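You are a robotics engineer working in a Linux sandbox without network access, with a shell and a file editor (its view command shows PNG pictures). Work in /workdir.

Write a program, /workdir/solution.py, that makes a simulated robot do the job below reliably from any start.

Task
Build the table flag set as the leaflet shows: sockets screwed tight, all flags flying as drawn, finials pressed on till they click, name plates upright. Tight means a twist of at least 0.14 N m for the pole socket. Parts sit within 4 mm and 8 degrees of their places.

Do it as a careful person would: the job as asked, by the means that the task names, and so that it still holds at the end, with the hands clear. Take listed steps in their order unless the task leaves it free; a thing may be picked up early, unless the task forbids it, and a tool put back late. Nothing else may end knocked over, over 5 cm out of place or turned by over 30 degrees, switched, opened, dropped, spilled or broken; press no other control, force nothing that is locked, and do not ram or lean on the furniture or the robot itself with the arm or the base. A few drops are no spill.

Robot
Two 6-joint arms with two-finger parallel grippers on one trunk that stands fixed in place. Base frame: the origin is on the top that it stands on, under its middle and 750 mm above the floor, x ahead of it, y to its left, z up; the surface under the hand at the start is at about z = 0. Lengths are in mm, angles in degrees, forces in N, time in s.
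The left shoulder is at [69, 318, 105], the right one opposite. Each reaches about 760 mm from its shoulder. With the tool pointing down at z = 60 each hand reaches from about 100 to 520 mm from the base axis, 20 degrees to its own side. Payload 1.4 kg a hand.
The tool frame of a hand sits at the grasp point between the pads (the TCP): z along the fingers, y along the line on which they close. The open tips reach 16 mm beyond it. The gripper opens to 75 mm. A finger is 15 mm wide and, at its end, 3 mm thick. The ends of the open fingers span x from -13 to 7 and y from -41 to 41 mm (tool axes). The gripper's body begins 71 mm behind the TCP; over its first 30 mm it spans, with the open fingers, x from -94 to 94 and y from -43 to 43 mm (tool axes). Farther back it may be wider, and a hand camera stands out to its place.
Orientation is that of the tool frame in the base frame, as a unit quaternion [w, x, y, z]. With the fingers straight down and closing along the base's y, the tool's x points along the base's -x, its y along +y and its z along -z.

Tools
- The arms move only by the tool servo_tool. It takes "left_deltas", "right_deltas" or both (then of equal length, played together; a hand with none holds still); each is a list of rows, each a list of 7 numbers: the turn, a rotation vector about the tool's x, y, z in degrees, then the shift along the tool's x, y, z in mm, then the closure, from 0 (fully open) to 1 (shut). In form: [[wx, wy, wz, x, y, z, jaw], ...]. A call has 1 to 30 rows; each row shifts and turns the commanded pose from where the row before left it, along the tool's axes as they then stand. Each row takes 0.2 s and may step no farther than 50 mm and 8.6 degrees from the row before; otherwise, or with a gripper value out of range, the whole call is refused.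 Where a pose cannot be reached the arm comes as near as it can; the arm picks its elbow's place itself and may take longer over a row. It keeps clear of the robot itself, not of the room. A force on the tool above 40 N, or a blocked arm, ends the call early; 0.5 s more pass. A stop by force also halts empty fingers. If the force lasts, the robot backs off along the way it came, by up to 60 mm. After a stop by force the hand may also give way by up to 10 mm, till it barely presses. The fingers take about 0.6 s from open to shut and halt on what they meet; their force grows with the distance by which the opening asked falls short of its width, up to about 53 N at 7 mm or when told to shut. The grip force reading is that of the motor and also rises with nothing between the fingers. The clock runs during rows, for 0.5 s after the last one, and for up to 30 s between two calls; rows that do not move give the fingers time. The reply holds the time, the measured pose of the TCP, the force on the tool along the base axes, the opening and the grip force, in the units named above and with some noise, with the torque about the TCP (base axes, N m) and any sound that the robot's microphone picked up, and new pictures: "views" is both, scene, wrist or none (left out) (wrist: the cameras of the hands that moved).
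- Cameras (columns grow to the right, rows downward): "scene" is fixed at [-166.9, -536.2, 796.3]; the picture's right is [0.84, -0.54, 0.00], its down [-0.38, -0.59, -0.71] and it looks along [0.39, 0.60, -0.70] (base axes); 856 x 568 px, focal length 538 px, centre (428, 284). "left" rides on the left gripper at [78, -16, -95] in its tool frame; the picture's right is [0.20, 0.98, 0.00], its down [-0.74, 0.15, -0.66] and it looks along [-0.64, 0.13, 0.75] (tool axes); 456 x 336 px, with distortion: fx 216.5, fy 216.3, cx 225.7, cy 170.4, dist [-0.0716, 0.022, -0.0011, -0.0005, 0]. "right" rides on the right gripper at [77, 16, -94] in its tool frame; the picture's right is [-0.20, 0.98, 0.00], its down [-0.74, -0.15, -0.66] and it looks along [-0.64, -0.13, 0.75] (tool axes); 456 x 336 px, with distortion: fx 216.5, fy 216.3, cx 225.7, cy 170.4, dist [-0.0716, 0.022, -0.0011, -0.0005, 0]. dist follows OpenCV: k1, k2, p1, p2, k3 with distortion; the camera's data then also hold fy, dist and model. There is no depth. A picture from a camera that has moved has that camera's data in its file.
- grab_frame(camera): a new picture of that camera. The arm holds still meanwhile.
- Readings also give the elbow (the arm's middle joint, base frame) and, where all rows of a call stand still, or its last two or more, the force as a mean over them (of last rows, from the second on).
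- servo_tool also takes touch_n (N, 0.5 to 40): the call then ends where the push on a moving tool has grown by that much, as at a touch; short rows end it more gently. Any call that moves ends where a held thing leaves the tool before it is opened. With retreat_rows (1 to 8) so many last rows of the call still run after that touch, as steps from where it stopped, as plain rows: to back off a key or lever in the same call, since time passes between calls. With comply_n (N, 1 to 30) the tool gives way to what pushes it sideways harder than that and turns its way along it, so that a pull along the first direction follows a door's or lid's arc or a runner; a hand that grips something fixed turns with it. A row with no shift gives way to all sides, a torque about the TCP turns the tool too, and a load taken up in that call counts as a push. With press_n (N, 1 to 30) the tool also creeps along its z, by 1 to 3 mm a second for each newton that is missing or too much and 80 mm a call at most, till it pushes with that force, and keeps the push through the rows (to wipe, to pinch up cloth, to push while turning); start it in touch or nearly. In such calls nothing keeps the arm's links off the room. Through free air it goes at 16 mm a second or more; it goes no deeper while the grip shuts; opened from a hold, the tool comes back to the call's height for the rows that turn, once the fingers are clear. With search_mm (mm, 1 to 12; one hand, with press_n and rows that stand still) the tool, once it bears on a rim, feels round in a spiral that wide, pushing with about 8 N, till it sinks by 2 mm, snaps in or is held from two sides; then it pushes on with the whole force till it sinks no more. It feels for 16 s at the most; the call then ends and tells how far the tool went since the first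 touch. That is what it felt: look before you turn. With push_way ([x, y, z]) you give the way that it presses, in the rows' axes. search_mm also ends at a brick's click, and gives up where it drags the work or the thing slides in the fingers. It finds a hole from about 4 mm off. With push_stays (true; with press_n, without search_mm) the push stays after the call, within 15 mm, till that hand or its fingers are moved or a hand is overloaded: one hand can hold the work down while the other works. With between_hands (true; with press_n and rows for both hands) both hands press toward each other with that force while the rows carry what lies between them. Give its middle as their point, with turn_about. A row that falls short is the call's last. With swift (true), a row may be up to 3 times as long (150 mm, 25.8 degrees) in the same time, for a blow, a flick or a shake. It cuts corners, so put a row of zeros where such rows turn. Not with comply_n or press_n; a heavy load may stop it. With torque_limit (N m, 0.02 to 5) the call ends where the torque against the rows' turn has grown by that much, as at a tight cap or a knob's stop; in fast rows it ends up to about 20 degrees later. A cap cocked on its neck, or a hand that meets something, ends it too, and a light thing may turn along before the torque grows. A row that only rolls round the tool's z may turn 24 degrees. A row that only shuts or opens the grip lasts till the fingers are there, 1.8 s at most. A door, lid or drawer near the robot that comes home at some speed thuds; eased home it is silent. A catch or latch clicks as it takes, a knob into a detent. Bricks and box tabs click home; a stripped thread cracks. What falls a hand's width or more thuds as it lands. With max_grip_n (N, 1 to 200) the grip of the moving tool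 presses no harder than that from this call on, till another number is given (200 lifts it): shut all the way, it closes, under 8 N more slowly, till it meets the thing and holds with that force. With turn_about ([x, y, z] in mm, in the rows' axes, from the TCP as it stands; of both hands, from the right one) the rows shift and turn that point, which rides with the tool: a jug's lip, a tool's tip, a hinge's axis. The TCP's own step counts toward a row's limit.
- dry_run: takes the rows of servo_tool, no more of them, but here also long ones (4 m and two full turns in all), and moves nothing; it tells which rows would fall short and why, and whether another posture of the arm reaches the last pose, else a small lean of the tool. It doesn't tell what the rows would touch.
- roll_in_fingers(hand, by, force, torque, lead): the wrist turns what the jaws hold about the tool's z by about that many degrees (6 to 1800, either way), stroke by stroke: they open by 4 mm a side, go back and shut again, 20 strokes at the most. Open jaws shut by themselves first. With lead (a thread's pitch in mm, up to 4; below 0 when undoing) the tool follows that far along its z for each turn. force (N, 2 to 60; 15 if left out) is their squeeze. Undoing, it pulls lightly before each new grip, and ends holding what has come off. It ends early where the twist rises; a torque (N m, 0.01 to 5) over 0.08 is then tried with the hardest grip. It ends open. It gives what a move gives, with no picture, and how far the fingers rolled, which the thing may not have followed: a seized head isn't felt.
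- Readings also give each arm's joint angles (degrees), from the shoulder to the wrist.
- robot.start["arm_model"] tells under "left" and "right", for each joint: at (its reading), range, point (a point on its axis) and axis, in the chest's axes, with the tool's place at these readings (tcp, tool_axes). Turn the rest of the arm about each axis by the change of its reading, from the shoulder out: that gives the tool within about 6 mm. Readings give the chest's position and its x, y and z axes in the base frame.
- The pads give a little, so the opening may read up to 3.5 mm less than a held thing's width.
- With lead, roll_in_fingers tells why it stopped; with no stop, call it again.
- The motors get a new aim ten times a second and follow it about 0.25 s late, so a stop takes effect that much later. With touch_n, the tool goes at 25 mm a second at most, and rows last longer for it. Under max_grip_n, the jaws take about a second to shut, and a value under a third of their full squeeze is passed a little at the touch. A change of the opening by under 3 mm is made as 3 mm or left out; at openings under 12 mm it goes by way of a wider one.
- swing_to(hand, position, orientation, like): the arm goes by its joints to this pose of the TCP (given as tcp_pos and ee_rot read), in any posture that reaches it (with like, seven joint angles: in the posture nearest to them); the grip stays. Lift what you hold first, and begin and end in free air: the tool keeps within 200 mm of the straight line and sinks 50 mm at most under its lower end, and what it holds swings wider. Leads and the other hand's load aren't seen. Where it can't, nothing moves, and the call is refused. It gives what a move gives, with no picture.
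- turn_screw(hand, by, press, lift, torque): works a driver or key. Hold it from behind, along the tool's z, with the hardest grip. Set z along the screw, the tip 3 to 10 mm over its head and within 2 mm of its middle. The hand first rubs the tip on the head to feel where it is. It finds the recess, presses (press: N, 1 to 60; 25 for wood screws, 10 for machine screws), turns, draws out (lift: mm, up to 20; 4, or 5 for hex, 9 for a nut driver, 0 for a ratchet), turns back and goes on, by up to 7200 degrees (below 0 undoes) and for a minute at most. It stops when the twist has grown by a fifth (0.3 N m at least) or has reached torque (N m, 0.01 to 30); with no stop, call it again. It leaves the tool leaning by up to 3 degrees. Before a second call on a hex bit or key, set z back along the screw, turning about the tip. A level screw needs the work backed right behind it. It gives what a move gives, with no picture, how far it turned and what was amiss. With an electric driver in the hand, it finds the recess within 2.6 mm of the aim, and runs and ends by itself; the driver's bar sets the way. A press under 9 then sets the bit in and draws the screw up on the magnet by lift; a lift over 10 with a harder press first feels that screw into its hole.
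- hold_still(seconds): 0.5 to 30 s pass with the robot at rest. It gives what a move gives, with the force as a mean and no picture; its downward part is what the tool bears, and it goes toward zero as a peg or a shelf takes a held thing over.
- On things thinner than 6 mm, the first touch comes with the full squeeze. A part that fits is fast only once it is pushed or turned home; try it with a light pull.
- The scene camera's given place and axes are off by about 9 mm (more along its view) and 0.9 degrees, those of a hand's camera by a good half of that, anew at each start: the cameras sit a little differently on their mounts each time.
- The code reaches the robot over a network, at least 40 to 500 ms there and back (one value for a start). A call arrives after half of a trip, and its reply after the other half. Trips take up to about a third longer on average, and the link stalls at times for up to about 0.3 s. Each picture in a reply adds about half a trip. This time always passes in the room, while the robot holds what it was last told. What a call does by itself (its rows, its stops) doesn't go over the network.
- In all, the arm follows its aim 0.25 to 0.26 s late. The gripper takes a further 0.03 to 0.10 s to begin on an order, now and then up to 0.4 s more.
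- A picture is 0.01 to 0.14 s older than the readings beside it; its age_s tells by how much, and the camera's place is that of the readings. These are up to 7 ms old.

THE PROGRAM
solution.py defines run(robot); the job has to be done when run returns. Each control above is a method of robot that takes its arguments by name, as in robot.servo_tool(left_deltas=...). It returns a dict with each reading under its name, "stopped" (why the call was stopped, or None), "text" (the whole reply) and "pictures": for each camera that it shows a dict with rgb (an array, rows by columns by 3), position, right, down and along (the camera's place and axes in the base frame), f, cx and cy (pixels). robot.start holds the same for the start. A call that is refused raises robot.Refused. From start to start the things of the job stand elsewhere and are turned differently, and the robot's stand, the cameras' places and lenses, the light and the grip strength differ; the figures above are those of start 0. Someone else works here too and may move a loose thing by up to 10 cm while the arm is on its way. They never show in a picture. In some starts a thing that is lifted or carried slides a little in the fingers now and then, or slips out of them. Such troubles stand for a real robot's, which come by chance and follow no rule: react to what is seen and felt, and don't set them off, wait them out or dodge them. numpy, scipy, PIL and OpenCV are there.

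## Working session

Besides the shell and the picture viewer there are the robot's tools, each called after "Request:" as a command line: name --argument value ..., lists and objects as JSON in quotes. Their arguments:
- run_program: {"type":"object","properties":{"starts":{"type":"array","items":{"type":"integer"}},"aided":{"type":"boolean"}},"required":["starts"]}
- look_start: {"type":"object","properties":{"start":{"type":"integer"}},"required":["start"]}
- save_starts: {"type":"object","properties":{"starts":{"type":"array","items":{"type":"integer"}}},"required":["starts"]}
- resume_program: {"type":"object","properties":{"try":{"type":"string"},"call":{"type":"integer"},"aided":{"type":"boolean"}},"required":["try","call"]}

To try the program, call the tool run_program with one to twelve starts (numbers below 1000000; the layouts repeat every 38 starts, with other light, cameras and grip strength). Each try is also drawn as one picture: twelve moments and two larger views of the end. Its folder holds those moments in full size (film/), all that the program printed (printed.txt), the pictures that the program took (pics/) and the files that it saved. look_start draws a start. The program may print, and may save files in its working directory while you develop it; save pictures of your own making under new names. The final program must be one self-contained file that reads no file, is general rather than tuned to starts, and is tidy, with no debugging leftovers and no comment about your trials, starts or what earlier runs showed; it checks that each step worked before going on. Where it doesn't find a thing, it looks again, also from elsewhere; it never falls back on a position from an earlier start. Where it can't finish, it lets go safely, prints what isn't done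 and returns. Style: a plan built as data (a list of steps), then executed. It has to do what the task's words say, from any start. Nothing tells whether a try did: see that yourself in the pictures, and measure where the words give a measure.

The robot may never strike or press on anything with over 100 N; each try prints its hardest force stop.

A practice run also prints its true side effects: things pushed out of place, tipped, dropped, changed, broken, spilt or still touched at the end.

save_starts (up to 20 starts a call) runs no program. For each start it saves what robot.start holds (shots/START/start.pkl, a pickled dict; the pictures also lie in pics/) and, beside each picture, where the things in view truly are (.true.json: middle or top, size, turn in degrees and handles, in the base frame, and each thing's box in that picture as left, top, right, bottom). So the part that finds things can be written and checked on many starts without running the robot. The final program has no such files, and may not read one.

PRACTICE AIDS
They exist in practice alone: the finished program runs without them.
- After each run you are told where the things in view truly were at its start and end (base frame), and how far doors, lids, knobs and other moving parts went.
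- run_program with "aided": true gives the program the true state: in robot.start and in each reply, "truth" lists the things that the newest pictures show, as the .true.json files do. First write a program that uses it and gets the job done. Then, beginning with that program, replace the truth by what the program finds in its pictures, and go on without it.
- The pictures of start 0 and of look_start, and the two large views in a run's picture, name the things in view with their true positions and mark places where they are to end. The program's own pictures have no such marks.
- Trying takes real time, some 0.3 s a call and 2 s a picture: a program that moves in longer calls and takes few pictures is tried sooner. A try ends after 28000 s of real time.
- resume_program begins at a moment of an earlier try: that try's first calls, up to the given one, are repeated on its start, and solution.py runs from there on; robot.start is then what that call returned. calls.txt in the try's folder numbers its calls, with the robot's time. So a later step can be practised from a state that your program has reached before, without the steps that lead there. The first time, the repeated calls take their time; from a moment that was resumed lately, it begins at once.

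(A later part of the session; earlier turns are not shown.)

```bash
cd /workdir && cat src/j_moves.py src/n_sockets.py x3.py x5.py build.py
```

```text
# ---------------------------------------------------------------- choosing how to hold and move a part

APPROACH = 40.0  # the straight last stretch to a grip, along the fingers
NEEDED = 4.0  # the least room for the hand at its work; the fingertips may come nearer


class Grips:
    """The ways to hold a kind of part: the tool's poses in the part's frame, and what each costs.

    In the given frame, the pads meet the part at (x, 0, height), depth beyond the TCP, and the tool leans by tilt
    from z toward a heading. The fingers are sent press farther, till they touch what the part lies on; a part that
    rolls may turn round its z as they shut."""

    def __init__(self, kind, width, opening, force, cost, xs, heights, headings, tilts, depths, frame=np.eye(4), press=0.0, rolls=False):
        self.kind, self.width, self.opening, self.force, self.press, self.rolls = kind, width, opening, force, press, rolls
        x, height, tilt, depth = grid(xs, heights, tilts, depths)
        self.tools, self.costs, free = np.zeros((0, 4, 4)), np.zeros(0), None
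        for towards in headings:
            tools = frame @ shift(x, 0, height) @ turn(Z, towards) @ turn(Y, 180 - tilt) @ shift(0.3 * (TIP - depth), 0, -depth)
            if free is None or abs(kind.size[X] - kind.size[Y]) > 1:
                free = self.fitting(tools)
            self.tools = np.concatenate([self.tools, tools[free]])
            self.costs = np.concatenate([self.costs, (cost(x, height, tilt, depth) + np.zeros(len(x)))[free]])

    def fitting(self, tools):
        """At which of the tool poses nothing but the pads meets the part."""
        part, free = Thing(self.kind, np.eye(4)), np.ones(len(tools), bool)
        for gap, back in ((self.width, 0), (self.opening, 0), (self.opening, 12), (self.opening, 30)):
            balls = moved_balls(tools[free] @ shift(z=-back), gripper_balls(1, gap))
            room = part.distance(balls[..., :3].reshape(-1, 3)).reshape(balls.shape[:2]) - balls[..., 3]
            free[free] = (room.min(1) > -0.45) & (room[:, 2 * len(FINGER_BALLS):].min(1) > 5)
        return free


def overhang(tilt, depth):
    """How far a fingertip reaches past the middle of a rod that crosses the pad at that tilt and depth."""
    return (TIP - depth) * np.abs(np.sin(np.radians(tilt))) + 5.7 * np.abs(np.cos(np.radians(tilt)))


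@dataclass
class Move:
    cost: float
    arm: Arm
    grips: Grips
    grasp: np.ndarray
    goal: np.ndarray
    resting: np.ndarray = None  # how the thing will lie, if the goal is only a stop on the table


def work_hand(arm, opening):
    """The gripper's balls as it opens for a grip, shrunk toward the tips by what these may come nearer."""
    balls = gripper_balls(arm.side, opening)
    balls[:, 3] -= np.interp(balls[:, 2], (-30, 5), (0, NEEDED - 0.3))
    return balls


def reach_costs(arm, tools, rise):
    """What it costs to come near the joints' limits at these tool poses, on the way in and above them."""
    postures = arm.solve(np.array([tools, tools @ shift(z=-APPROACH), shift(z=rise) @ tools]))
    leeway, elbow = arm.leeway(postures).min(0), np.nan_to_num(postures[..., 2]).min(0)
    return np.where((leeway > 2.5) & (elbow > 37), 2 * ramp(leeway, 16, 2) ** 2 + 5 * ramp(elbow, 70, 37) ** 2, np.inf)


def push_costs(arm, tools, force):
    """What it costs in the wrist's strain to push down with a force at these tool poses."""
    postures = np.nan_to_num(arm.solve(tools))
    strain = arm.push_offset(postures, force)
    return np.where(arm.leeway(postures + strain) > 0, (np.abs(strain).max(-1) / 20) ** 2, np.inf)


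def room_costs(space, tools, rise):
    """What it costs to come near the things round about at these tool poses, on the way in and above them."""
    costs = np.zeros(len(tools))
    for T in (tools, tools @ shift(z=-APPROACH / 2), tools @ shift(z=-APPROACH), shift(z=rise / 2) @ tools, shift(z=rise) @ tools):
        alive = np.flatnonzero(np.isfinite(costs))
        if len(alive):
            room = space.clearance(np.nan_to_num(space.arm.solve(T[alive])))
            costs[alive] = np.maximum(costs[alive], np.where(room > 1.5, 3 * ramp(room, 16, NEEDED) ** 2 + 6 * ramp(room, NEEDED, 1.5), np.inf))
    return costs


def above_table(tools, hand):
    return (tools[:, 2, :3] @ hand[:, :3].T + tools[:, 2, 3:] - hand[:, 3]).min(1) > NEEDED - 1


def cheap_first(items, costs, most):
    order = np.argsort(costs)[:min(most, np.isfinite(costs).sum())]
    return items[order], costs[order]


def pick_options(cell, arm, thing, grips, rise, skip=()):
    """The grips, cheapest first, by which an arm can take a thing and lift it by rise, with their costs."""
    sunk = -gap_to_things(moved_balls(thing.pose, np.pad(thing.kind.corners, ((0, 0), (0, 1)))), cell.all(POLE_BOARD, FLAG_BOARD, LEADS))
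    tools, hand = shift(z=np.clip(sunk, 0, 3)) @ thing.pose @ grips.tools, work_hand(arm, grips.opening)
    alive = np.flatnonzero((np.abs(tools[:, 2, Y]) < 0.55) & (tools[:, 2, Z] < 0.2) & above_table(tools, hand))
    costs = grips.costs[alive] + reach_costs(arm, tools[alive], rise) + 8 * tools[alive, 2, Y] ** 2
    for tool in thing.missed:
        costs += 7 * np.exp(-length(tools[alive, :3, 3] - tool[:3, 3]) / 40 - length(tools[alive, :3, Z] - tool[:3, Z]) / 0.5)
    alive, costs = cheap_first(alive, costs, 900)
    alive, costs = cheap_first(alive, costs + room_costs(cell.space(arm, hand, [thing, *skip]), tools[alive], rise), 400)
    return grips.tools[alive], costs


def cheapest_move(cell, arm, thing, grips, grasps, costs, goals, goal_costs, rise, skip=(), force=0):
    """The best pair of one of the grasps and one of the goals, where the thing comes down from rise above it."""
    if not len(grasps) or not len(goals):
        return None
    goal, grasp = grid(np.arange(len(goals)), np.arange(len(grasps)))
    totals = costs[grasp] + (goal_costs + np.zeros(len(goals)))[goal]
    order, space, best = np.argsort(totals, kind="stable"), cell.space(arm, work_hand(arm, grips.opening), [thing, *skip]), None
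    for pairs in np.array_split(order, len(order) // 3000 + 1):
        if best is not None and totals[pairs[0]] > best.cost - 0.3:
            break
        pairs = pairs[above_table(goals[goal[pairs]] @ grasps[grasp[pairs]], space.hand)]
        tools = goals[goal[pairs]] @ grasps[grasp[pairs]]
        pairs, sums = cheap_first(pairs, totals[pairs] + reach_costs(arm, tools, rise) + (push_costs(arm, tools, force) if force else 0), 600)
        for first in range(0, len(pairs), 100):
            if best is not None and sums[first] > best.cost - 0.3:
                break
            batch = pairs[first:first + 100]
            tools = goals[goal[batch]] @ grasps[grasp[batch]]
            full = sums[first:first + 100] + room_costs(space, tools, rise)
            if force:
                strained = arm.solve(tools) + arm.push_offset(arm.solve(tools), force)
                full[space.gaps(strained)[:, 1] < 0] = np.inf
            if full.min() < (np.inf if best is None else best.cost):
                best = Move(full.min(), arm, grips, grasps[grasp[batch[full.argmin()]]], goals[goal[batch[full.argmin()]]])
    return best


def cheapest(moves):
    return min((move for move in moves if move is not None), key=lambda move: move.cost, default=None)


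def all_round(at, step=15):
    """A pose, turned to every heading about its own z."""
    return at @ turn(Z, np.arange(0, 360, step))


def squared_up(T):
    """The pose of a round part, turned about its own z till its y is level and its x points down."""
    return T @ turn(Z, np.degrees(np.arctan2(-T[2, Y], -T[2, X])))


# ---------------------------------------------------------------- sockets

ROUND = np.arange(0, 360, 15)
SOCKET_GRIPS = Grips(SOCKET, 17.3, 31, 25, lambda x, height, tilt, depth: ((height - 29) / 7) ** 2 + (tilt / 60) ** 2 + ((depth - 6) / 7) ** 2
                     + 4 * ramp(height - overhang(90 - np.abs(tilt), depth), 20.5, 14.5),
                     [0], (22, 26, 30, 34), ROUND, np.arange(-135, 136, 7.5), (2, 6, 9.5, 12.5))
SOCKET_END_GRIPS = Grips(SOCKET, 38, 50, 25, lambda x, height, tilt, depth: 2 + ((depth - 6) / 7) ** 2,
                         [0], [0], (0, 180), np.arange(-180, 180, 7.5), (2, 6, 9.5), shift(z=19) @ turn(X, 90))
SOCKET_RESTS = ((SOCKET.rests[0], (0, 8, -8, 15, -15, 22, -22, 28, -28)), (SOCKET.rests[1], (0, -11, 10, -22, 20)))
SOCKET_SEATED = 22.0
STROKE_STEP, STROKE_OPENING = 7.5, 36.0
THREAD_TURNS = 5.3
TIGHT = 0.24  # N m, well above what is asked


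def socket_errand(cell, socket, k):
    def move(arm, grips, grasps, costs):
        fit = (lean(grasps) > 115) & (grips is SOCKET_GRIPS)
        return cheapest_move(cell, arm, socket, grips, grasps[fit], costs[fit], all_round(seat(cell, STUDS[k], SOCKET_SEATED)), 0, LIFT)

    return Errand(socket, (SOCKET_GRIPS, SOCKET_END_GRIPS), LOW_LIFT, move, SOCKET_RESTS)


def place_socket(cell, k):
    move = fetch(cell, SOCKET, socket_errand, k)
    socket = move.arm.held
    move.goal = seat(cell, STUDS[k], SOCKET_SEATED) @ turn(Z, heading(inverse(cell.base.pose) @ move.goal))
    insert(cell, move, cell.base, STUD_TOP + 1.5 - SOCKET_SEATED, (1.4, 1.4), 7)
    push(move.arm, 4)
    print("    pushed to", (inverse(seat(cell, STUDS[k], 0)) @ socket.pose)[:3, 3])
    let_go(move.arm)
    socket.pose, cell.mounted[SOCKET, k] = seat(cell, STUDS[k], SOCKET_SEATED + 2), socket
    withdraw(move.arm, 30)


def best_stroke(cell, socket):
    """The arm, and the tool's poses in the socket's frame, for a long clockwise stroke with the tool near upright."""
    choices = []
    for arm, tilt in itertools.product(cell.arms, (0, 12, -12, 25, -25, 40, 55)):
        grasps = turn(Z, np.arange(720, 0, -STROKE_STEP)) @ shift(z=35) @ turn(Y, 180 - tilt) @ shift(2.5, 0, -6)
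        tools = socket.pose @ grasps
        costs = reach_costs(arm, tools, 10)
        near = np.isfinite(costs)
        costs[near] += room_costs(cell.space(arm, work_hand(arm, STROKE_OPENING), [socket]), tools[near], 10)
        for rows, first in itertools.product(range(5, 28, 2), range(len(grasps) // 2)):
            choices.append((60 / rows + abs(tilt) / 12 + 0.6 * costs[first:first + rows].mean(), arm, grasps[first:first + rows]))
    cost, arm, grasps = min(choices, key=lambda choice: choice[0])
    if not np.isfinite(cost):
        raise Trouble("no hand gets round the socket")
    return arm, grasps


def screw_socket(cell, k):
    """Turns the socket stroke by stroke till it seats, and on with the hardest grip till strokes end early at a high twist, again and again."""
    socket = cell.mounted[SOCKET, k]
    arm, grasps = best_stroke(cell, socket)
    print("    stroke", arm.name, len(grasps), 180 - lean(grasps[0]))
    arm.grips, turned, halts, rise = SOCKET_GRIPS, 0, [], 0

    def round_socket(angles):
        return arm.postures(shift(z=rise) @ socket.pose @ turn(Z, -np.asarray(angles)) @ grasps[0])

    cell.go(arm, arm.postures(socket.pose @ grasps[0] @ shift(z=-30)), STROKE_OPENING)
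    sight_base(cell, [arm.look()], socket.pose[:3, 3])
    arm.line_up(socket.pose @ grasps[0] @ shift(z=-18), (socket.pose @ grasps[0])[:3, Z], 1.5, 2)
    arm.glide(socket.pose @ grasps[0], 6)
    while True:
        hard = any(halts[-2:]) or turned > THREAD_TURNS * 360
        for _ in range(3):
            arm.settle(round_socket(0))
            arm.set_opening(0, max_grip_n=200 if hard else 20)
            if gripping(arm):
                break
            rise += 4 if arm.width > SOCKET_GRIPS.width else -4  # the pads met the flange, or nothing
            arm.set_opening(STROKE_OPENING)
            arm.follow(round_socket([0, 0]))
        if not gripping(arm) or turned > (THREAD_TURNS + 2) * 360:
            raise Trouble("the socket doesn't screw onto its stud")
        aims, arm.way = arm.aims_for(round_socket(np.arange(2, 45, 2) if any(halts[-1:]) else STROKE_STEP * np.arange(1, len(grasps))))
        stop = arm.drive(aims, torque_limit=TIGHT if hard else 0.15)
        stroke = wrap(-heading(inverse(socket.pose) @ arm.tool @ inverse(grasps[0])) - 120) + 120
        print(f"    turned {stroke:.0f} stop {bool(stop)} w {arm.width:.1f}", arm.reply[arm.name + "_wrist_torque"], (inverse(socket.pose) @ arm.tool @ inverse(grasps[0]))[:3, 3])
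        arm.set_opening(STROKE_OPENING)
        if stop and "torque" not in stop:
            raise Trouble(f"the {arm.name} arm was stopped: {stop}")
        halts.append(bool(stop) * (1 + (hard and stroke < 35) + 2 * (hard and stroke < 16)))
        if sum(halts[-4:]) >= 6:
            break
        turned += max(stroke, 30)
        arm.follow(round_socket(np.linspace(stroke, 0, int(abs(stroke) / 8) + 2)[1:]))
        if len(halts) % 3 == 0:
            sight_base(cell, [arm.look()], socket.pose[:3, 3])
    socket.pose = seat(cell, STUDS[k], SOCKET_SEATED)
    withdraw(arm, 30)


def fit_socket(cell, k):
    if (SOCKET, k) in cell.mounted:
        check_seat(cell, SOCKET, k)
    else:
        place_socket(cell, k)
    screw_socket(cell, k)
_attempt=attempt
STATE=[]; LAST_STAGE=99
class Abort(BaseException): pass
CAP_CLOCK,CAP_TROUBLES=4800,14
def attempt(robot,text,action,*a):
    cell=CELL[0]; steps=STATE[0]; step=next((s for s in steps if s.text==text),None)
    if step:
        if cell.robot.n: checkpoint(cell,0,text,[(s.text,s.troubles,s.done) for s in steps])
        if cell.robot.last['clock']-STATE[1]>CAP_CLOCK or sum(s.troubles for s in steps)-STATE[2]>=CAP_TROUBLES: raise Abort
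        print('##',text,step.troubles)
    def f(*a):
        try: action(*a)
        except Trouble: print('TROUBLE at call',cell.robot.n,[l for l in cell.robot.last['text'].split('\n') if l.startswith(('heard','stop'))]); raise
        except Exception: print('TROUBLE CRASH'); traceback.print_exc(file=sys.stdout); raise Trouble('crash')
        finally: sys.stdout.flush()
    return _attempt(robot,text,f,*a)
def run(robot):
    real=sys.stdout; sys.stdout=open('out.txt','w')
    cell,i,state=begin(robot); steps=make_plan()
    for t,n,d in state or ():
        for s in steps:
            if s.text==t: s.troubles,s.done=n,d
    STATE.extend([steps,robot.start['clock'],sum(s.troubles for s in steps)])
    steps[:]=[s for s in steps if s.stage<=LAST_STAGE]
    try: carry_out(cell,steps); print('##','end'); clear_hands(cell)
    except Abort: print('## aborted')
    left=open_steps(cell,steps); print('the flag set is built' if not left else 'not done')
    finish(cell); sys.stdout.close(); sys.stdout=real
    print(len(left),'left;',sum(s.troubles for s in steps),'troubles')
LAST_STAGE=2; CAP_TROUBLES=3
import sys,glob
def build(extra=(),out='solution.py'):
    s=''.join(open(f).read() for f in sorted(glob.glob('/workdir/src/*.py')))
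    for f in extra: s+='\n\n'+open(f).read()
    open('/workdir/'+out,'w').write(s)
if __name__=='__main__':
    build(sys.argv[1:]); build((),'S.py')
```

```bash
cd /workdir && cat src/h_search.py
```

```text
# ---------------------------------------------------------------- finding things

SHOWY = (BASE, SOCKET, FINIAL, TRAY, *FLAGS, *PLATES)


def best_views(views, point, radius, count):
    """Views that show much of a ball round a point, from near and from different sides."""
    ball = point + radius * np.array([(0, 0, 0), (1, 0, 0), (-1, 0, 0), (0, 1, 0), (0, -1, 0), (0, 0, 0.3)])
    ways = np.array([view.camera[:3, 3] - point for view in views])
    worth, chosen = np.array([view.shows(ball) for view in views]) / (length(ways) + radius), []
    least = 0.2 * worth.max()
    while len(chosen) < count and worth.max() > least:
        chosen.append(worth.argmax())
        worth *= 1 - 0.4 * ramp(unit(ways) @ unit(ways[chosen[-1]]), 0.9, 1)
        worth[chosen[-1]] = 0
    return [views[k] for k in chosen]


def colour_spots(views, colour, height, width, low, high):
    """The places at that height, best first, where the views agree on a patch of the colour up to that wide."""
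    step = max(2.5, width / 12)
    points = np.dstack(np.broadcast_arrays(*np.meshgrid(np.arange(low[0], high[0], step), np.arange(low[1], high[1], step)), float(height)))
    total, voters = 0, 1e-3
    for view in views:
        weight = (200 / (length(points - view.camera[:3, 3]) + 50)) ** 3
        votes, say = view.votes(colour, view.pixels(points))
        total, voters = total + weight * votes, voters + weight * say
    share = cv2.GaussianBlur(np.float32(ramp(total / voters, -0.6, 0.8) * (voters > 0.03)), (0, 0), width / step / 3.5)
    patch = cv2.morphologyEx(share, cv2.MORPH_TOPHAT, np.ones((int(3 * width / step) | 1,) * 2, np.uint8))
    peaks = (patch >= cv2.dilate(patch, np.ones((int(width / step) | 1,) * 2, np.uint8))) & (patch > 0.04)
    return points[peaks][np.argsort(-patch[peaks])]


def agreement(kind, poses, views, stride=1):
    """For each pose, how well the views show the kind's colours where its surface would be; about 1 at best."""
    total, weights = 0, 1e-9
    for view in views:
        to_camera, votes, voters, whole = inverse(view.camera) @ poses, 0, 0, 1e-9
        for colour, skin in kind.skin.items():
            local, normals = carry(to_camera, skin[::stride, :3]), skin[::stride, 3:] @ np.swapaxes(to_camera[:, :3, :3], 1, 2)
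            facing = np.maximum(-np.einsum("nij,nij->ni", normals, local), 0) / length(local) * stride / kind.area
            vote, say = view.votes(colour, to_pixels(local))
            votes, voters, whole = votes + (facing * vote).sum(1), voters + (facing * say).sum(1), whole + facing.sum(1)
        weight = 200 / length(view.camera[:3, 3] - poses[:, :3, 3].mean(0))
        total = total + weight * np.maximum(votes, -0.3 * voters)
        weights = weights + weight * (0.2 * whole + 0.8 * voters) * (0.8 + 0.2 / whole)
    return total / weights


def rough_poses(kind, spot, views):
    """A few resting poses near a spot that go best with the colours in the views, and the best one's agreement."""
    reach = kind.size.max()
    steps = np.linspace(-0.35, 0.35, 3 if reach < 50 else 6) * min(reach, 120)
    x, y, z, yaw, rest = grid(steps, steps, (0, BOARD_TOP)[:1 + (reach < 150)], np.arange(0, 360, 20 if reach < 50 else 12), range(len(kind.rests)))
    poses = shift(spot[0] + x, spot[1] + y, z) @ turn(Z, yaw) @ kind.rests[rest]
    hopeful = np.argsort(-agreement(kind, poses, views[:4], stride=4 if reach < 50 else 12))[:400]
    poses, groups = poses[hopeful], (rest * 4 + yaw // 90)[hopeful]
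    scores = agreement(kind, poses, views, stride=2)
    order = np.argsort(-scores)
    return scores.max(), poses[order[np.sort(np.unique(groups[order], return_index=True)[1])[:6]]]


def match_colours(kind, poses, views):
    """The best three of the poses, each moved about till it goes best with the colours in the views."""
    reach, tilts, rng = kind.size.max(), 0.6 * (len(kind.rests) > 1), np.random.default_rng(0)
    spread = np.r_[np.array([1, 1, max(tilts, 0.15)]) * min(reach / 7, 12), np.array([tilts, tilts, 1]) * min(12, 900 / reach)]
    poses = poses @ shift(*kind.middle)
    for count, scale in zip(np.linspace(6, 3, 12).astype(int), np.geomspace(1, 0.08, 12)):
        poses = poses[:count]
        moves = rng.normal(size=(len(poses), 30, 6)) * (rng.random((len(poses), 30, 6)) < 0.5) * spread * scale
        moves[:, 0] = 0
        tried = nudge(poses[:, None], moves)
        tried[..., 2, 3] -= np.minimum(carry(tried, kind.corners - kind.middle)[..., 2].min(-1) + 3, 0)
        scores = agreement(kind, tried.reshape(-1, 4, 4) @ shift(*-kind.middle), views, 1 + (scale > 0.3)).reshape(len(poses), -1)
        poses = tried[np.arange(len(poses)), scores.argmax(1)][np.argsort(-scores.max(1))]
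    return poses @ shift(*-kind.middle)


def fit_thing(kind, start, views, others, slack=None, reaches=(7, 4, 3, 2), pivot=None):
    """The thing with its outline fitted to the views, scored from 0 to about 1 by edges and colours."""
    slack = (5, 5, 5) + (min(15, 800 / kind.size.max()),) * 3 if slack is None else slack
    near = [other for other in others if other.distance(carry(start, [kind.middle]))[0] < 200 and other.kind is not LEAFLET]
    blockers = [piece for other in near for piece in other.pieces()]
    fit = fit_outline(kind.drawn, start, views, slack, blockers, reaches, pivot=kind.middle if pivot is None else pivot)
    colours = agreement(kind, fit.pose[None], views)[0] if kind.colours else fit.support
    return Thing(kind, fit.pose, float(np.sqrt(fit.support * max(colours, 0.01)) * ramp(fit.count, 0, 30)), fit.support if fit.count > 12 else np.nan)


def right_way_round(thing, views, others):
    """The best of the poses in which a thing with much the same outline could be lying."""
    if thing.kind in FLAGS:
        flips = [shift(49, 0, 30) @ turn(axis, 180) @ shift(-49, 0, -30) for axis in (X, Y, Z)]
    elif thing.kind is BASE:
        flips = [shift(x) @ turn(Z, half_turn) for x in (0, -12, 12, -24, 24) for half_turn in (0, 180)][1:]
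    elif thing.kind in (BOARD, POLE_BOARD, FLAG_BOARD):
        flips = [turn(Z, 90)]
    else:
        flips = [shift(*thing.kind.middle) @ turn(X, 180) @ shift(*-thing.kind.middle)]
    return max([thing] + [fit_thing(thing.kind, thing.pose @ flip, views, others) for flip in flips], key=Thing.merit)


def stars_up(flag, views):
    """The pose of the Chinese flag, turned over if the views show its stars at the other end of the sleeve."""
    def yellowness(at):
        spots, total, weight = carry(at, np.column_stack(grid((18, 21, 24), [0], (41.5, 44.5, 47.5)))), 0, 1
        for view in views:
            pixels = view.pixels(spots)[None]
            red, green, blue = (sample(view.rgb, pixels)[0] * view.gains + 1).T
            say = sample(view.open, pixels)[0] / 255 * abs(unit(view.camera[:3, 3] - at[:3, 3]) @ at[:3, Y])
            total, weight = total + say @ ((green - blue) / (red + green + blue)), weight + say.sum()
        return total / weight

    over = flag.pose @ shift(z=60) @ turn(X, 180)
    return over if yellowness(over) > yellowness(flag.pose) + 0.02 else flag.pose


def second_opinions(thing, views, others):
    """The thing fitted afresh round the same place: from every way in which it may rest or, if it has no colour, by its edges alone."""
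    kind = thing.kind
    if not kind.colours:
        starts = [best_shift(kind.drawn, thing.pose, views, 20)]
    else:
        poses = shift(*thing.middle()[:2], BOARD_TOP / 2) @ turn(Z, np.arange(0, 360, 20)) @ kind.rests[:, None]
        starts = [match_colours(kind, some, views)[0] for some in poses.reshape(-1, 6, 4, 4)]
    return [fit_thing(kind, start, views, others) for start in starts]


def bands(view, long, broad, low, high, others):
    """The ends of the straight bands of that size that a view shows best between two corners, apart from the outlines of known things."""
    stands = [other for other in others if other.kind in (BASE, POLE_BOARD, FLAG_BOARD)]
    unknown = view.without([other for other in others if other not in stands]).open > 0
    for piece in (piece for stand in stands for piece in stand.pieces()):
        unknown &= cv2.morphologyEx(np.uint8(view.open_area(0, [piece])), cv2.MORPH_GRADIENT, np.ones((7, 7), np.uint8)) == 0
    middle, reach = (low[:2] + high[:2]) / 2, (length(high[:2] - low[:2]) + long) / 2
    points = np.dstack(np.broadcast_arrays(*np.meshgrid(np.arange(-reach, reach, 4), np.arange(-reach, reach)), 0.0))
    found, half = [], round(0.55 * broad)
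    for frame in shift(*middle, BOARD_TOP) @ turn(Z, np.arange(0, 180, 2)):
        places = carry(frame, points)
        pixels = view.pixels(places)
        rgb = cv2.blur(np.float32(sample(view.rgb, pixels)), (4, 1))
        slope = length(np.roll(rgb, 1, 0) - np.roll(rgb, -1, 0))
        edges = slope / (slope + 0.1 * length(rgb) + 6) * sample(np.uint8(unknown), pixels)
        lines = cv2.dilate(cv2.blur(cv2.dilate(edges, np.ones((2, 1))), (int(long / 4), 1)), np.ones((2 + (broad > 10) * 2, 1)))
        clutter = np.minimum(np.roll(lines, half + 7, 0), np.roll(lines, -half - 7, 0))
        scores = np.minimum(np.roll(lines, half + 1, 0), np.roll(lines, 1 - half, 0)) - 0.5 * clutter
        scores *= ((places[..., :2] > low[:2]) & (places[..., :2] < high[:2])).all(-1)
        found.append((scores.max(), carry(frame, points.reshape(-1, 3)[scores.argmax()] + np.outer((-0.5, 0.5), (long, 0, 0)))))
    found = [ends for score, ends in sorted(found, key=lambda band: -band[0]) if score > 0.1]
    return [ends for k, ends in enumerate(found) if all(length(ends.mean(0) - better.mean(0)) > 25 for better in found[:k])][:2]


def search_by_edges(kind, views, low, high, others):
    """The best fit of a lying thing without a colour of its own, as a list of one, or of none if nothing fits well."""
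    size, found = np.sort(kind.solids[0].high - kind.solids[0].low), []

    def fitted(start, views):
        thing = fit_thing(kind, start, views, others)
        axis = carry(thing.pose, kind.middle + np.outer(np.linspace(-0.5, 0.5, 20), kind.size * (kind.size == kind.size.max())))
        if min(axis[:, Z].min(), *(other.distance(axis).min() for other in others)) < -0.5 or sum(view.shows(axis) for view in views) < 1.3:
            thing.score = 0
        return thing

    for view in views[-4:]:
        eye = view.camera[:3, 3]
        for ends in bands(view, size[2], size[1], np.maximum(low[:2], eye[:2] - 350), np.minimum(high[:2], eye[:2] + 350), others):
            near = best_views(views, ends.mean(0), 50, 4)
            for heights in ((4, 4), (12, 12), (4, 17), (17, 4), (4, 35), (35, 4), (12, 45), (45, 12), (25, 25)):
                first, last = eye + (ends - eye) * ((eye[Z] - np.array(heights)) / (eye[Z] - BOARD_TOP))[:, None]
                way, across = unit(last - first), unit(np.cross(UP, last - first))
                along = pose(np.column_stack([way, across, np.cross(way, across)]) @ kind.rests[-1][:3, :3], (first + last) / 2)
                found.append((fitted(along @ shift(*-kind.middle), near), near))
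    for best, near in sorted(found, key=lambda choice: -choice[0].score)[:1]:
        slides = shift(*np.outer(np.arange(-36, 37, 4), kind.size == kind.size.max()).T)
        best = max((fitted(best.pose @ slide, near) for slide in slides), key=lambda thing: thing.score)
        return [right_way_round(best, near, others)] * (best.score > 0.5)
    return []


def search(kind, views, low, high, others, count=1):
    """Things of a kind that the views show between two corners of the table, the likeliest first; the others are known."""
    if not kind.colours:
        return search_by_edges(kind, views, low, high, others)
    reach = kind.size.max()
    views = [view.without([other for other in others if other.kind in SHOWY]) for view in views]
    heights, seeds, found = carry(kind.rests, [kind.middle])[:, 0, 2] + BOARD_TOP / 2, [], []
    for height in (heights.min(), heights.max()) if np.ptp(heights) > 10 else (heights.mean(),):
        for colour in kind.colours[:1 + (kind is FLAGS[2])]:
            for spot in colour_spots(views, colour, height, 0.6 * reach, low, high)[:2 * count + 2]:
                near = best_views(views, spot, 0.3 * reach, 6 if reach < 50 else 9)
                if near:
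                    seeds.append((*rough_poses(kind, spot, near), near))
    for score, poses, near in sorted(seeds, key=lambda seed: -seed[0])[:2 * count + 1]:
        if score > 0 and all(thing.score < 0.6 or thing.distance(carry(poses[0], [kind.middle]))[0] > 4 for thing in found):
            best = max((fit_thing(kind, start, near, others) for start in match_colours(kind, poses, near)), key=Thing.merit)
            found.append(right_way_round(best, near, others))
    found.sort(key=lambda thing: -thing.score - 0.5 * thing.merit())
    return [thing for k, thing in enumerate(found) if all(length(thing.middle() - better.middle()) > 0.4 * reach for better in found[:k])][:count]


def find_tray(views):
    """The tray of laundry, if there is one: its heap shows by its colour, its walls by their edges."""
    for spot in colour_spots(views, "brass", 95, 170, (60, -900), (800, 900))[:1]:
        near, heap = best_views(views, spot, 100, 9), [(HEAP, shift(spot[0] - 10, spot[1] + 15))]
        fits = [fit_outline(TRAY.solids[:1], shift(spot[0] + x, spot[1] + y), near, (20, 20, 2, 0.3, 0.3, 5), heap, (12, 8, 5, 3, 2))
                for x, y in zip(*grid((-15, 5, 25), (0, 20, 40)))]
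        yield Thing(TRAY, max(fits, key=lambda fit: fit.support).pose)


def find_leads(views):
    """The black tray of leads, if one lies along the table's far side."""
    poses = shift(*grid(np.arange(440, 700, 20), np.arange(-800, 801, 25)))
    start = poses[agreement(LEADS, poses, views, 8).argmax()]
    near = best_views(views, start[:3, 3] - (60, 0, 0), 150, 9)
    fits = [fit_outline(LEADS.solids, shift(x, y) @ start, near, (20, 30, 1, 0.2, 0.2, 5), reaches=(14, 9, 5, 3, 2))
            for x, y in zip(*grid((-10, 10), (-25, 0, 25)))]
    yield from [Thing(LEADS, fit.pose) for fit in sorted(fits, key=lambda fit: fit.support)[-1:] if fit.support > 0.5]


def find_leaflet(points):
    """The leaflet, as the steep plane that holds most of the matched points beyond the work."""
    points = points[(points[:, 2] > 15) & (points[:, 2] < 400) & (points[:, 0] > 330) & (points[:, 0] < 800) & (np.abs(points[:, 1]) < 650)]
    if len(points) < 30:
        return
    a, b, c = points[np.random.default_rng(0).integers(len(points), size=(3, 3000))]
    normals = unit(np.cross(b - a, c - a))
    on = (np.abs(points @ normals.T - (normals * a).sum(1)) < 4) & (np.abs(normals[:, 2]) < 0.7) & (length(normals) > 0.5)
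    points = points[on[:, on.sum(0).argmax()]]
    middle = points.mean(0)
    front = np.linalg.svd(points - middle, full_matrices=False)[2][2]
    front *= -np.sign(front[0])
    across = unit(np.cross(UP, front))
    up = np.cross(front, across)
    along = (points - middle) @ across
    along = along[np.abs(along - np.median(along)) < 300]
    yield Thing(LEAFLET, pose(np.column_stack([across, up, front]), middle + across * np.percentile(along, (2, 98)).mean() - up * middle[2] / up[2]))


def bare_table(views):
    """Points of the table within easy reach where the views show nothing but its top."""
    points = np.dstack(np.broadcast_arrays(*np.meshgrid(np.arange(130, 440, 10), np.arange(-480, 480, 10)), 0.0))
    votes, voters = np.sum([view.votes("pale", view.pixels(points)) for view in views], 0)
    bare = cv2.erode(np.uint8(votes > -0.3 * voters), np.ones((5, 5), np.uint8))
    return points[::2, ::2][bare[::2, ::2] > 0]


def levelling(flat_things):
    """The change of frame that puts the feet of these things on z = 0."""
    feet = np.concatenate([carry(thing.pose, np.column_stack(grid((-1, 1), (-1, 1), [0])) * thing.kind.size * 0.4) for thing in flat_things])
    slope_x, slope_y, height = np.linalg.lstsq(np.column_stack([feet[:, :2], np.ones(len(feet))]), feet[:, 2], rcond=None)[0]
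    return twist((0, 0, -height, -np.degrees(slope_y), np.degrees(slope_x), 0))
```

```bash
cd /workdir && cat src/i_cell.py src/k_stock.py src/r_plates.py
```

```text
# ---------------------------------------------------------------- the work cell

# Joint angles of the left arm; the right arm takes them mirrored.
PARKED = (30, -25, 85, 70, 0, 0)
SURVEY = ((42, -41, 109, 82, 9, 39), (63, -22, 107, 71, -5, 91), (2, -12, 104, 81, -37, 80), (-57, -21, 107, 74, -23, 103),
          (-35, 22, 62, 62, 15, 35), (-35, -25, 105, 75, 0, -15), (-66, 34, 34, 76, -41, -102), (-50, 1, 121, -13, -29, -101),
          (-62, -3, 92, 60, -6, -100), (-56, -33, 105, 79, -2, -93), (0, -35, 105, 80, 0, 0), (5, 5, 80, 66, -8, -30),
          (9, -11, 102, 80, 34, -104), (70, -16, 111, 72, 46, -97))
MAST = obstacle("mast", [Solid([(x + dx, y, z) for x, z in ((0, 0), (0, 80), (-330, 620)) for dx in (-45, 45) for y in (-45, 45)])])
FEET = [obstacle("arm foot", [box((-40, 40), (-102, 102), (0, 20))], shift(60, 300 * side)) for side in SIDES.values()]
UNSEEN = obstacle("room not yet seen", [box((215, 600), (130, 900), (0, 185)), box((140, 600), (-900, 900), (0, 120)),
                                     Solid([(x, y, z) for y in (-500, 600) for x, z in ((455, 0), (540, 330), (800, 0), (800, 330))])])


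def mirrored(posture, side):
    return np.array(posture, float) * (side, 1, 1, 1, side, side)


class Cell:
    """Both arms and what is known to stand around them."""

    def __init__(self, robot):
        self.robot = robot
        self.arms = [Arm(robot, name) for name in SIDES]
        self.things = [MAST, *FEET, UNSEEN]
        self.busy, self.views, self.bare = None, [], None
        self.zones = []  # room that the arms keep out of for the time being
        self.mounted = {}  # the parts that are on the base, by their kind and place
        self.lost, self.troubles = set(), 0  # the things that seem to have moved; the troubles of the step at hand
        self.rng = np.random.default_rng(1)

    def other(self, arm):
        return self.arms[1 - self.arms.index(arm)]

    def space(self, arm, hand=None, skip=(), beside=None):
        """The arm's room once the other arm is parked, unless that one is busy where it is, or is taken to be in the posture beside."""
        other = self.other(arm)
        things = [thing for thing in self.things + self.zones if thing not in (*skip, *arm.load(), *other.load())]
        if beside is None:
            beside = other.joints if other is self.busy else mirrored(PARKED, other.side)
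        return Space(arm, things, other, beside, arm.hand(max(arm.width, arm.opening)) if hand is None else hand, skip)

    def free_arms(self):
        return [arm for arm in self.arms if arm.held is None]

    def holder(self, thing):
        return next((arm for arm in self.arms if arm.held is thing), None)

    def all(self, *kinds):
        return [thing for thing in self.things if thing.kind in kinds]

    @property
    def base(self):
        return self.all(BASE)[0]

    def loose(self, *kinds):
        """The parts of these kinds that are not yet on the base."""
        return [thing for thing in self.all(*kinds) if thing not in self.mounted.values()]

    def others(self, *but):
        return [thing for thing in self.things if thing not in but and thing is not UNSEEN]

    def park(self, arm):
        posture = mirrored(PARKED, arm.side)
        if np.abs(arm.joints - posture).max() > 7:
            self.take_route(arm, self.space(arm, beside=self.other(arm).joints), posture)

    def go(self, arm, posture, opening=None):
        """Takes an arm to a posture through free air; the fingers go to the opening on the way."""
        if self.other(arm) is not self.busy:
            self.park(self.other(arm))
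        space = self.space(arm, None if opening is None else arm.hand(max(opening, arm.width)))
        self.take_route(arm, space, posture, opening)

    def take_route(self, arm, space, posture, opening=None):
        """Moves an arm by a free way. One that has lost its aim gets into the open first; where it won't follow, the way is planned anew."""
        for _ in range(6):
            if space.clearance(arm.joints)[0] > 8:
                arm.renew_aim(200)
            stops = space.route(arm.joints, posture)
            if stops is None:
                break
            if arm.stale == np.inf:
                line = np.linspace(arm.joints, stops[0], 30)
                stops = [line[np.r_[space.clearance(line[:-1]) > 11, True].argmax()]]
            arm.opening = arm.opening if opening is None else opening
            if arm.travel(stops) and np.allclose(stops[-1], posture):
                return
        raise Trouble(f"the {arm.name} arm finds no free way")

    def rise(self, arm):
        """Takes an arm straight up out of whatever stands round it, before anything has been seen."""
        start = arm.tool
        outward = np.cross(unit((start[:3, 3] - arm.build.root[:3, 3]) * (1, 1, 0)), UP)
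        tools = np.array([nudge(start, np.r_[(z - start[2, 3]) * UP, outward * np.interp(z, (start[2, 3], 145, 250), (0, 3, 36))])
                          for z in np.linspace(start[2, 3], 250, 9)[1:]])
        path = arm.solve(tools)
        arm.opening = OPENING
        arm.follow(path[np.isfinite(path).all(1)])
        arm.renew_aim()

    def calibrate(self):
        """Looks round with both hands, finds how the arms truly stand, and gives the points of the room that were matched."""
        for arm in self.arms:
            self.rise(arm)
        views = []
        for arm in self.arms:
            own = []
            for posture in SURVEY:
                self.go(arm, mirrored(posture, arm.side))
                own.append(arm.look())
            arm.build = Build(arm.side, find_mount(arm.side, own))
            for view in own:
                arm.place_view(view)
            views += own
        builds, points, miss = fit_builds([arm.build for arm in self.arms], views)
        print(f"arms calibrated on {len(points)} points, {miss:.2f} pixels off")
        for arm, build in zip(self.arms, builds):
            arm.build = build
            arm.gains = table_gains([arm.place_view(view) for view in views if view.side == arm.side])
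        self.views = views
        self.change_frame(np.eye(4))
        return points

    def change_frame(self, change, things=()):
        for arm in self.arms:
            arm.build.root = change @ arm.build.root
            for view in self.views:
                if view.side == arm.side:
                    arm.place_view(view)
        for thing in things:
            thing.pose = change @ thing.pose

    def sight_lines(self, eyes, point, skip=()):
        """Which of the eyes have a free line of sight to the point."""
        free, pieces = np.ones(len(eyes), bool), [piece for thing in self.others(*skip) for piece in thing.pieces()]
        if self.busy:
            pieces += gripper_pieces(self.busy.tool, self.busy.width)
            balls = np.concatenate([self.busy.body(self.busy.joints), moved_balls(self.busy.tool, gripper_balls(self.busy.side, 0)[2 * len(FINGER_BALLS):])])
            for share in np.linspace(0.2, 1, 9):
                free &= (length((point + share * (eyes - point))[:, None] - balls[:, :3]) > balls[:, 3] + 12).all(1)
        for solid, T in pieces:
            start = carry(inverse(T), [point])[0]
            if solid.distance(start) > 1:
                free &= solid.entry(start, carry(inverse(T), eyes) - start) > 1
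        return free

    def look_at(self, point, distance, arms=None, skip=(), apart_from=(), square_to=None, elevation=55):
        """A picture of a point from about that distance, from another side than some views, or square to one."""
        choices = []
        for arm in arms or [a for a in self.arms if a is not self.busy]:
            count = 1500
            swing = np.degrees(np.arctan2(*(point - arm.build.root[:3, 3])[1::-1]))
            pitch, tip, roll, out, across, farther = self.rng.uniform((75, -65, -110, -75, -25, 0.85), (205, 65, 110, -35, 25, 1.5), (count, 6)).T
            tools = turn(Z, swing) @ turn(Y, pitch) @ turn(X, tip) @ turn(Z, roll)
            eye = arm.build.camera[:3, 3]
            ways = unit(np.column_stack([out, across * 0.6, np.full(count, 45.0)]) + (45, 0, 0) - eye)
            rays = np.einsum("nij,nj->ni", tools[:, :3, :3], ways)
            eyes = point - rays * distance * farther[:, None]
            tools[:, :3, 3] = eyes - tools[:, :3, :3] @ eye
            postures = arm.solve(tools)
            costs = (np.abs(postures - arm.joints).max(1) / 60 + 3 * np.abs(farther - 1)
                     + np.abs(np.degrees(np.arcsin(-rays[:, 2])) - elevation) / 25)
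            for view in apart_from:
                costs += 4 * ramp(rays @ unit(point - view.camera[:3, 3]), 0.6, 1)
            if square_to is not None:
                costs += 6 * (rays @ unit(point - square_to.camera[:3, 3])) ** 2
            good = np.flatnonzero((arm.leeway(postures) > 3) & self.sight_lines(eyes, point, skip))
            good = good[np.argsort(costs[good])][:250]
            if len(good):
                good = good[self.space(arm, None if arm.held else arm.hand(OPENING)).clearance(postures[good]) > TRAVEL_MARGIN]
            choices += [(costs[k], arm, postures[k]) for k in good[:2]]
        for _, arm, posture in sorted(choices, key=lambda choice: choice[0]):
            try:
                self.go(arm, posture, None if arm.held else OPENING)
                return arm.look()
            except Trouble as trouble:
                print(trouble)
        raise Trouble("no camera gets to see the place")


def table_gains(views):
    """The factors that make the table top neutral grey in one camera's pictures."""
    spots = np.column_stack(grid(np.arange(110, 450, 12), np.arange(-600, 600, 12), [0]))
    colours = np.concatenate([sample(view.rgb, pixels[None])[0] for view in views
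                              for pixels in [to_pixels(carry(inverse(view.camera), spots))]]).astype(float)
    colours = colours[(colours.min(1) > 70) & (colours[:, 2] > 0.78 * colours[:, 0])]
    return 150 / np.median(colours, 0)


# ---------------------------------------------------------------- taking stock

TABLE = np.array([(0, -750), (580, 750)])
SURE = 0.5  # the score from which a thing counts as found


def look_again(cell, point, views, distance=230):
    """One more view of a point, from a side that the given views don't have, if a camera can get there."""
    try:
        cell.views.append(cell.look_at(point, distance, apart_from=views))
        return cell.views[-1:]
    except Trouble as trouble:
        print(trouble)
        return []


def find_for_sure(cell, kind, count, low, high):
    """So many things of a kind. Where they don't show clearly, the hands look closer, and then all over the area."""
    spots = [np.array([x, y, 10]) for x in np.linspace(low[0], high[0], 4)[1:-1] for y in np.arange(low[1] + 80, high[1], 160)]
    checked, extra = [], []
    for _ in range(len(spots) + 2 * count + 2):
        found = search(kind, cell.views, low, high, cell.others(), count)
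        doubtful = [thing.middle() for thing in found if thing.score < SURE]
        if len(found) == count and not doubtful:
            return found
        fresh = [spot for spot in doubtful if sum(length(spot - old) < 40 for old in checked) < 2] or spots
        if not fresh:
            break
        checked.append(fresh.pop(0))
        extra += look_again(cell, checked[-1], extra[-1:])
    if len(found) < count or found[-1].score < 0.25:
        raise Trouble(f"not every {kind.name} is to be seen")
    return found


def furnish_boards(cell, boards):
    """Tells the two boards apart by what stands on them, and adds them with their poles and plates."""
    def dressed(board, half_turn, kind, loads, places):
        stand = Thing(kind, board.pose @ turn(Z, half_turn), board.score)
        starts = [stand.pose @ shift(x, y, BOARD_TOP) for x, y in places]
        return [stand] + [fit_thing(load, start, best_views(cell.views, carry(start, [load.middle])[0], 40, 7), [stand], (2,) * 6, (5, 3, 2))
                          for load, start in zip(loads, starts)]

    for kind, loads, places in ((FLAG_BOARD, PLATES, RACKS), (POLE_BOARD, (POLE,) * 3, HOLDERS)):
        board, things = max(((board, dressed(board, half_turn, kind, loads, places)) for board in boards for half_turn in (0, 180)),
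                            key=lambda choice: sum(thing.score for thing in choice[1]))
        boards.remove(board)
        cell.things += things


def survey(cell):
    """Calibrates the arms, and finds what stands round the work."""
    points = cell.calibrate()
    cell.things += [*find_leaflet(points), *find_tray(cell.views), *find_leads(cell.views)]


def take_stock(cell):
    cell.things = [MAST, *FEET, UNSEEN, *cell.all(LEAFLET, TRAY, LEADS)]
    cell.things += find_for_sure(cell, BASE, 1, *TABLE)
    flags = []
    for _ in FLAGS:
        rest = [kind for kind in FLAGS if kind not in [flag.kind for flag in flags]]
        flags += sorted((flag for kind in rest for flag in search(kind, cell.views, *TABLE, cell.others() + flags)), key=lambda flag: flag.score)[-1:]
    cell.things += flags
    furnish_boards(cell, find_for_sure(cell, BOARD, 2, *TABLE))
    cell.change_frame(levelling(cell.all(BASE, POLE_BOARD, FLAG_BOARD)), cell.others(MAST, *FEET))
    cell.things.remove(UNSEEN)
    cell.bare = bare_table(cell.views)
    middle = cell.all(POLE_BOARD)[0].pose[:2, 3]
    for kind in (SOCKET, FINIAL):
        cell.things += find_for_sure(cell, kind, 3, middle - 250, middle + 250)
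    for kind in FLAGS:
        if not any(flag.score > 0.7 * SURE for flag in cell.all(kind)):
            cell.things = cell.others(*cell.all(kind))
            middle = cell.all(FLAG_BOARD)[0].pose[:2, 3]
            cell.things += find_for_sure(cell, kind, 1, middle - 300, middle + 300)
    cell.views = []


# ---------------------------------------------------------------- name plates

PLATE_GRIPS = Grips(PLATES[0], 3.8, 18, 45, lambda x, height, tilt, depth: (x / 25) ** 2 + (tilt / 50) ** 2,
                    (-28, -14, 0, 14, 28), [25], (0, 180), np.arange(-80, 81, 10), [8])
PLATE_SEATED = 22.0
DIP = 7.0  # degrees by which a plate's first corner goes ahead
LEVELLING = ((4.5, DIP), (4, 4), (3, 1), (2, -1, 2), (2, -1, -2), (1, 0))  # mm along the slot, degrees of dip and of yaw


def plate_errand(cell, plate, k):
    back, half_turn = grid((0, 3, 5.5, 8, 11), (0, 180))
    goals = seat(cell, SLOTS[k], SLOT_TOP) @ turn(X, back) @ shift(z=PLATE_SEATED - SLOT_TOP) @ turn(Z, half_turn)

    def move(arm, grips, grasps, costs):
        return cheapest_move(cell, arm, plate, grips, grasps, costs, goals, (back / 6) ** 2, LIFT)

    return Errand(plate, (PLATE_GRIPS,), LIFT, move)


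def stand_plate(cell, k):
    """Dips one corner of a name plate into its slot, slides it to the slot's end, and lowers the other corner."""
    if (PLATES[k], k) in cell.mounted:
        return check_seat(cell, PLATES[k], k)
    plate = cell.all(PLATES[k])[0]
    if not next_move(cell, plate_errand(cell, plate, k), plate, 0):
        fly_flag(cell, 2 * k, 15, 50)  # its cloth may be in the hand's way; the last step swings it home
    move = fetch(cell, PLATES[k], plate_errand, k)
    arm, level = move.arm, inverse(cell.base.pose) @ move.goal
    corner = np.sign((arm.grasp @ arm.build.camera)[X, 3]) * np.array([45, 0, 0])

    def dipped(along, angle, yaw=0):
        return cell.base.pose @ level @ shift(*corner + along * unit(corner)) @ turn(Z, yaw) @ turn(Y, np.sign(corner[X]) * angle) @ shift(*-corner)

    move.goal = dipped(-8, DIP)
    insert(cell, move, cell.base, SLOT_TOP - PLATE_SEATED, (5, 1.3), 6)
    level = level @ shift(y=carry(inverse(dipped(0, 0)) @ plate.pose, [corner])[0, Y])
    arm.glide(dipped(4.5, DIP) @ arm.grasp, 3)
    for stop in LEVELLING:
        push(arm, 7, dipped(*stop) @ arm.grasp, max_grip_n=20)
        print("    pushed to", stop, offset(arm.tool, dipped(0, 0) @ arm.grasp), arm.width)
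    if arm.tool[2, 3] > (dipped(0, 0) @ arm.grasp)[2, 3] + 3:
        raise Trouble(f"the {plate.kind.name} doesn't go down into its slot")
    push(arm, 0)
    let_go(arm)
    plate.pose, cell.mounted[plate.kind, k] = seat(cell, SLOTS[k], PLATE_SEATED), plate
    withdraw(arm)
    check_seat(cell, plate.kind, k, arm.look())
```

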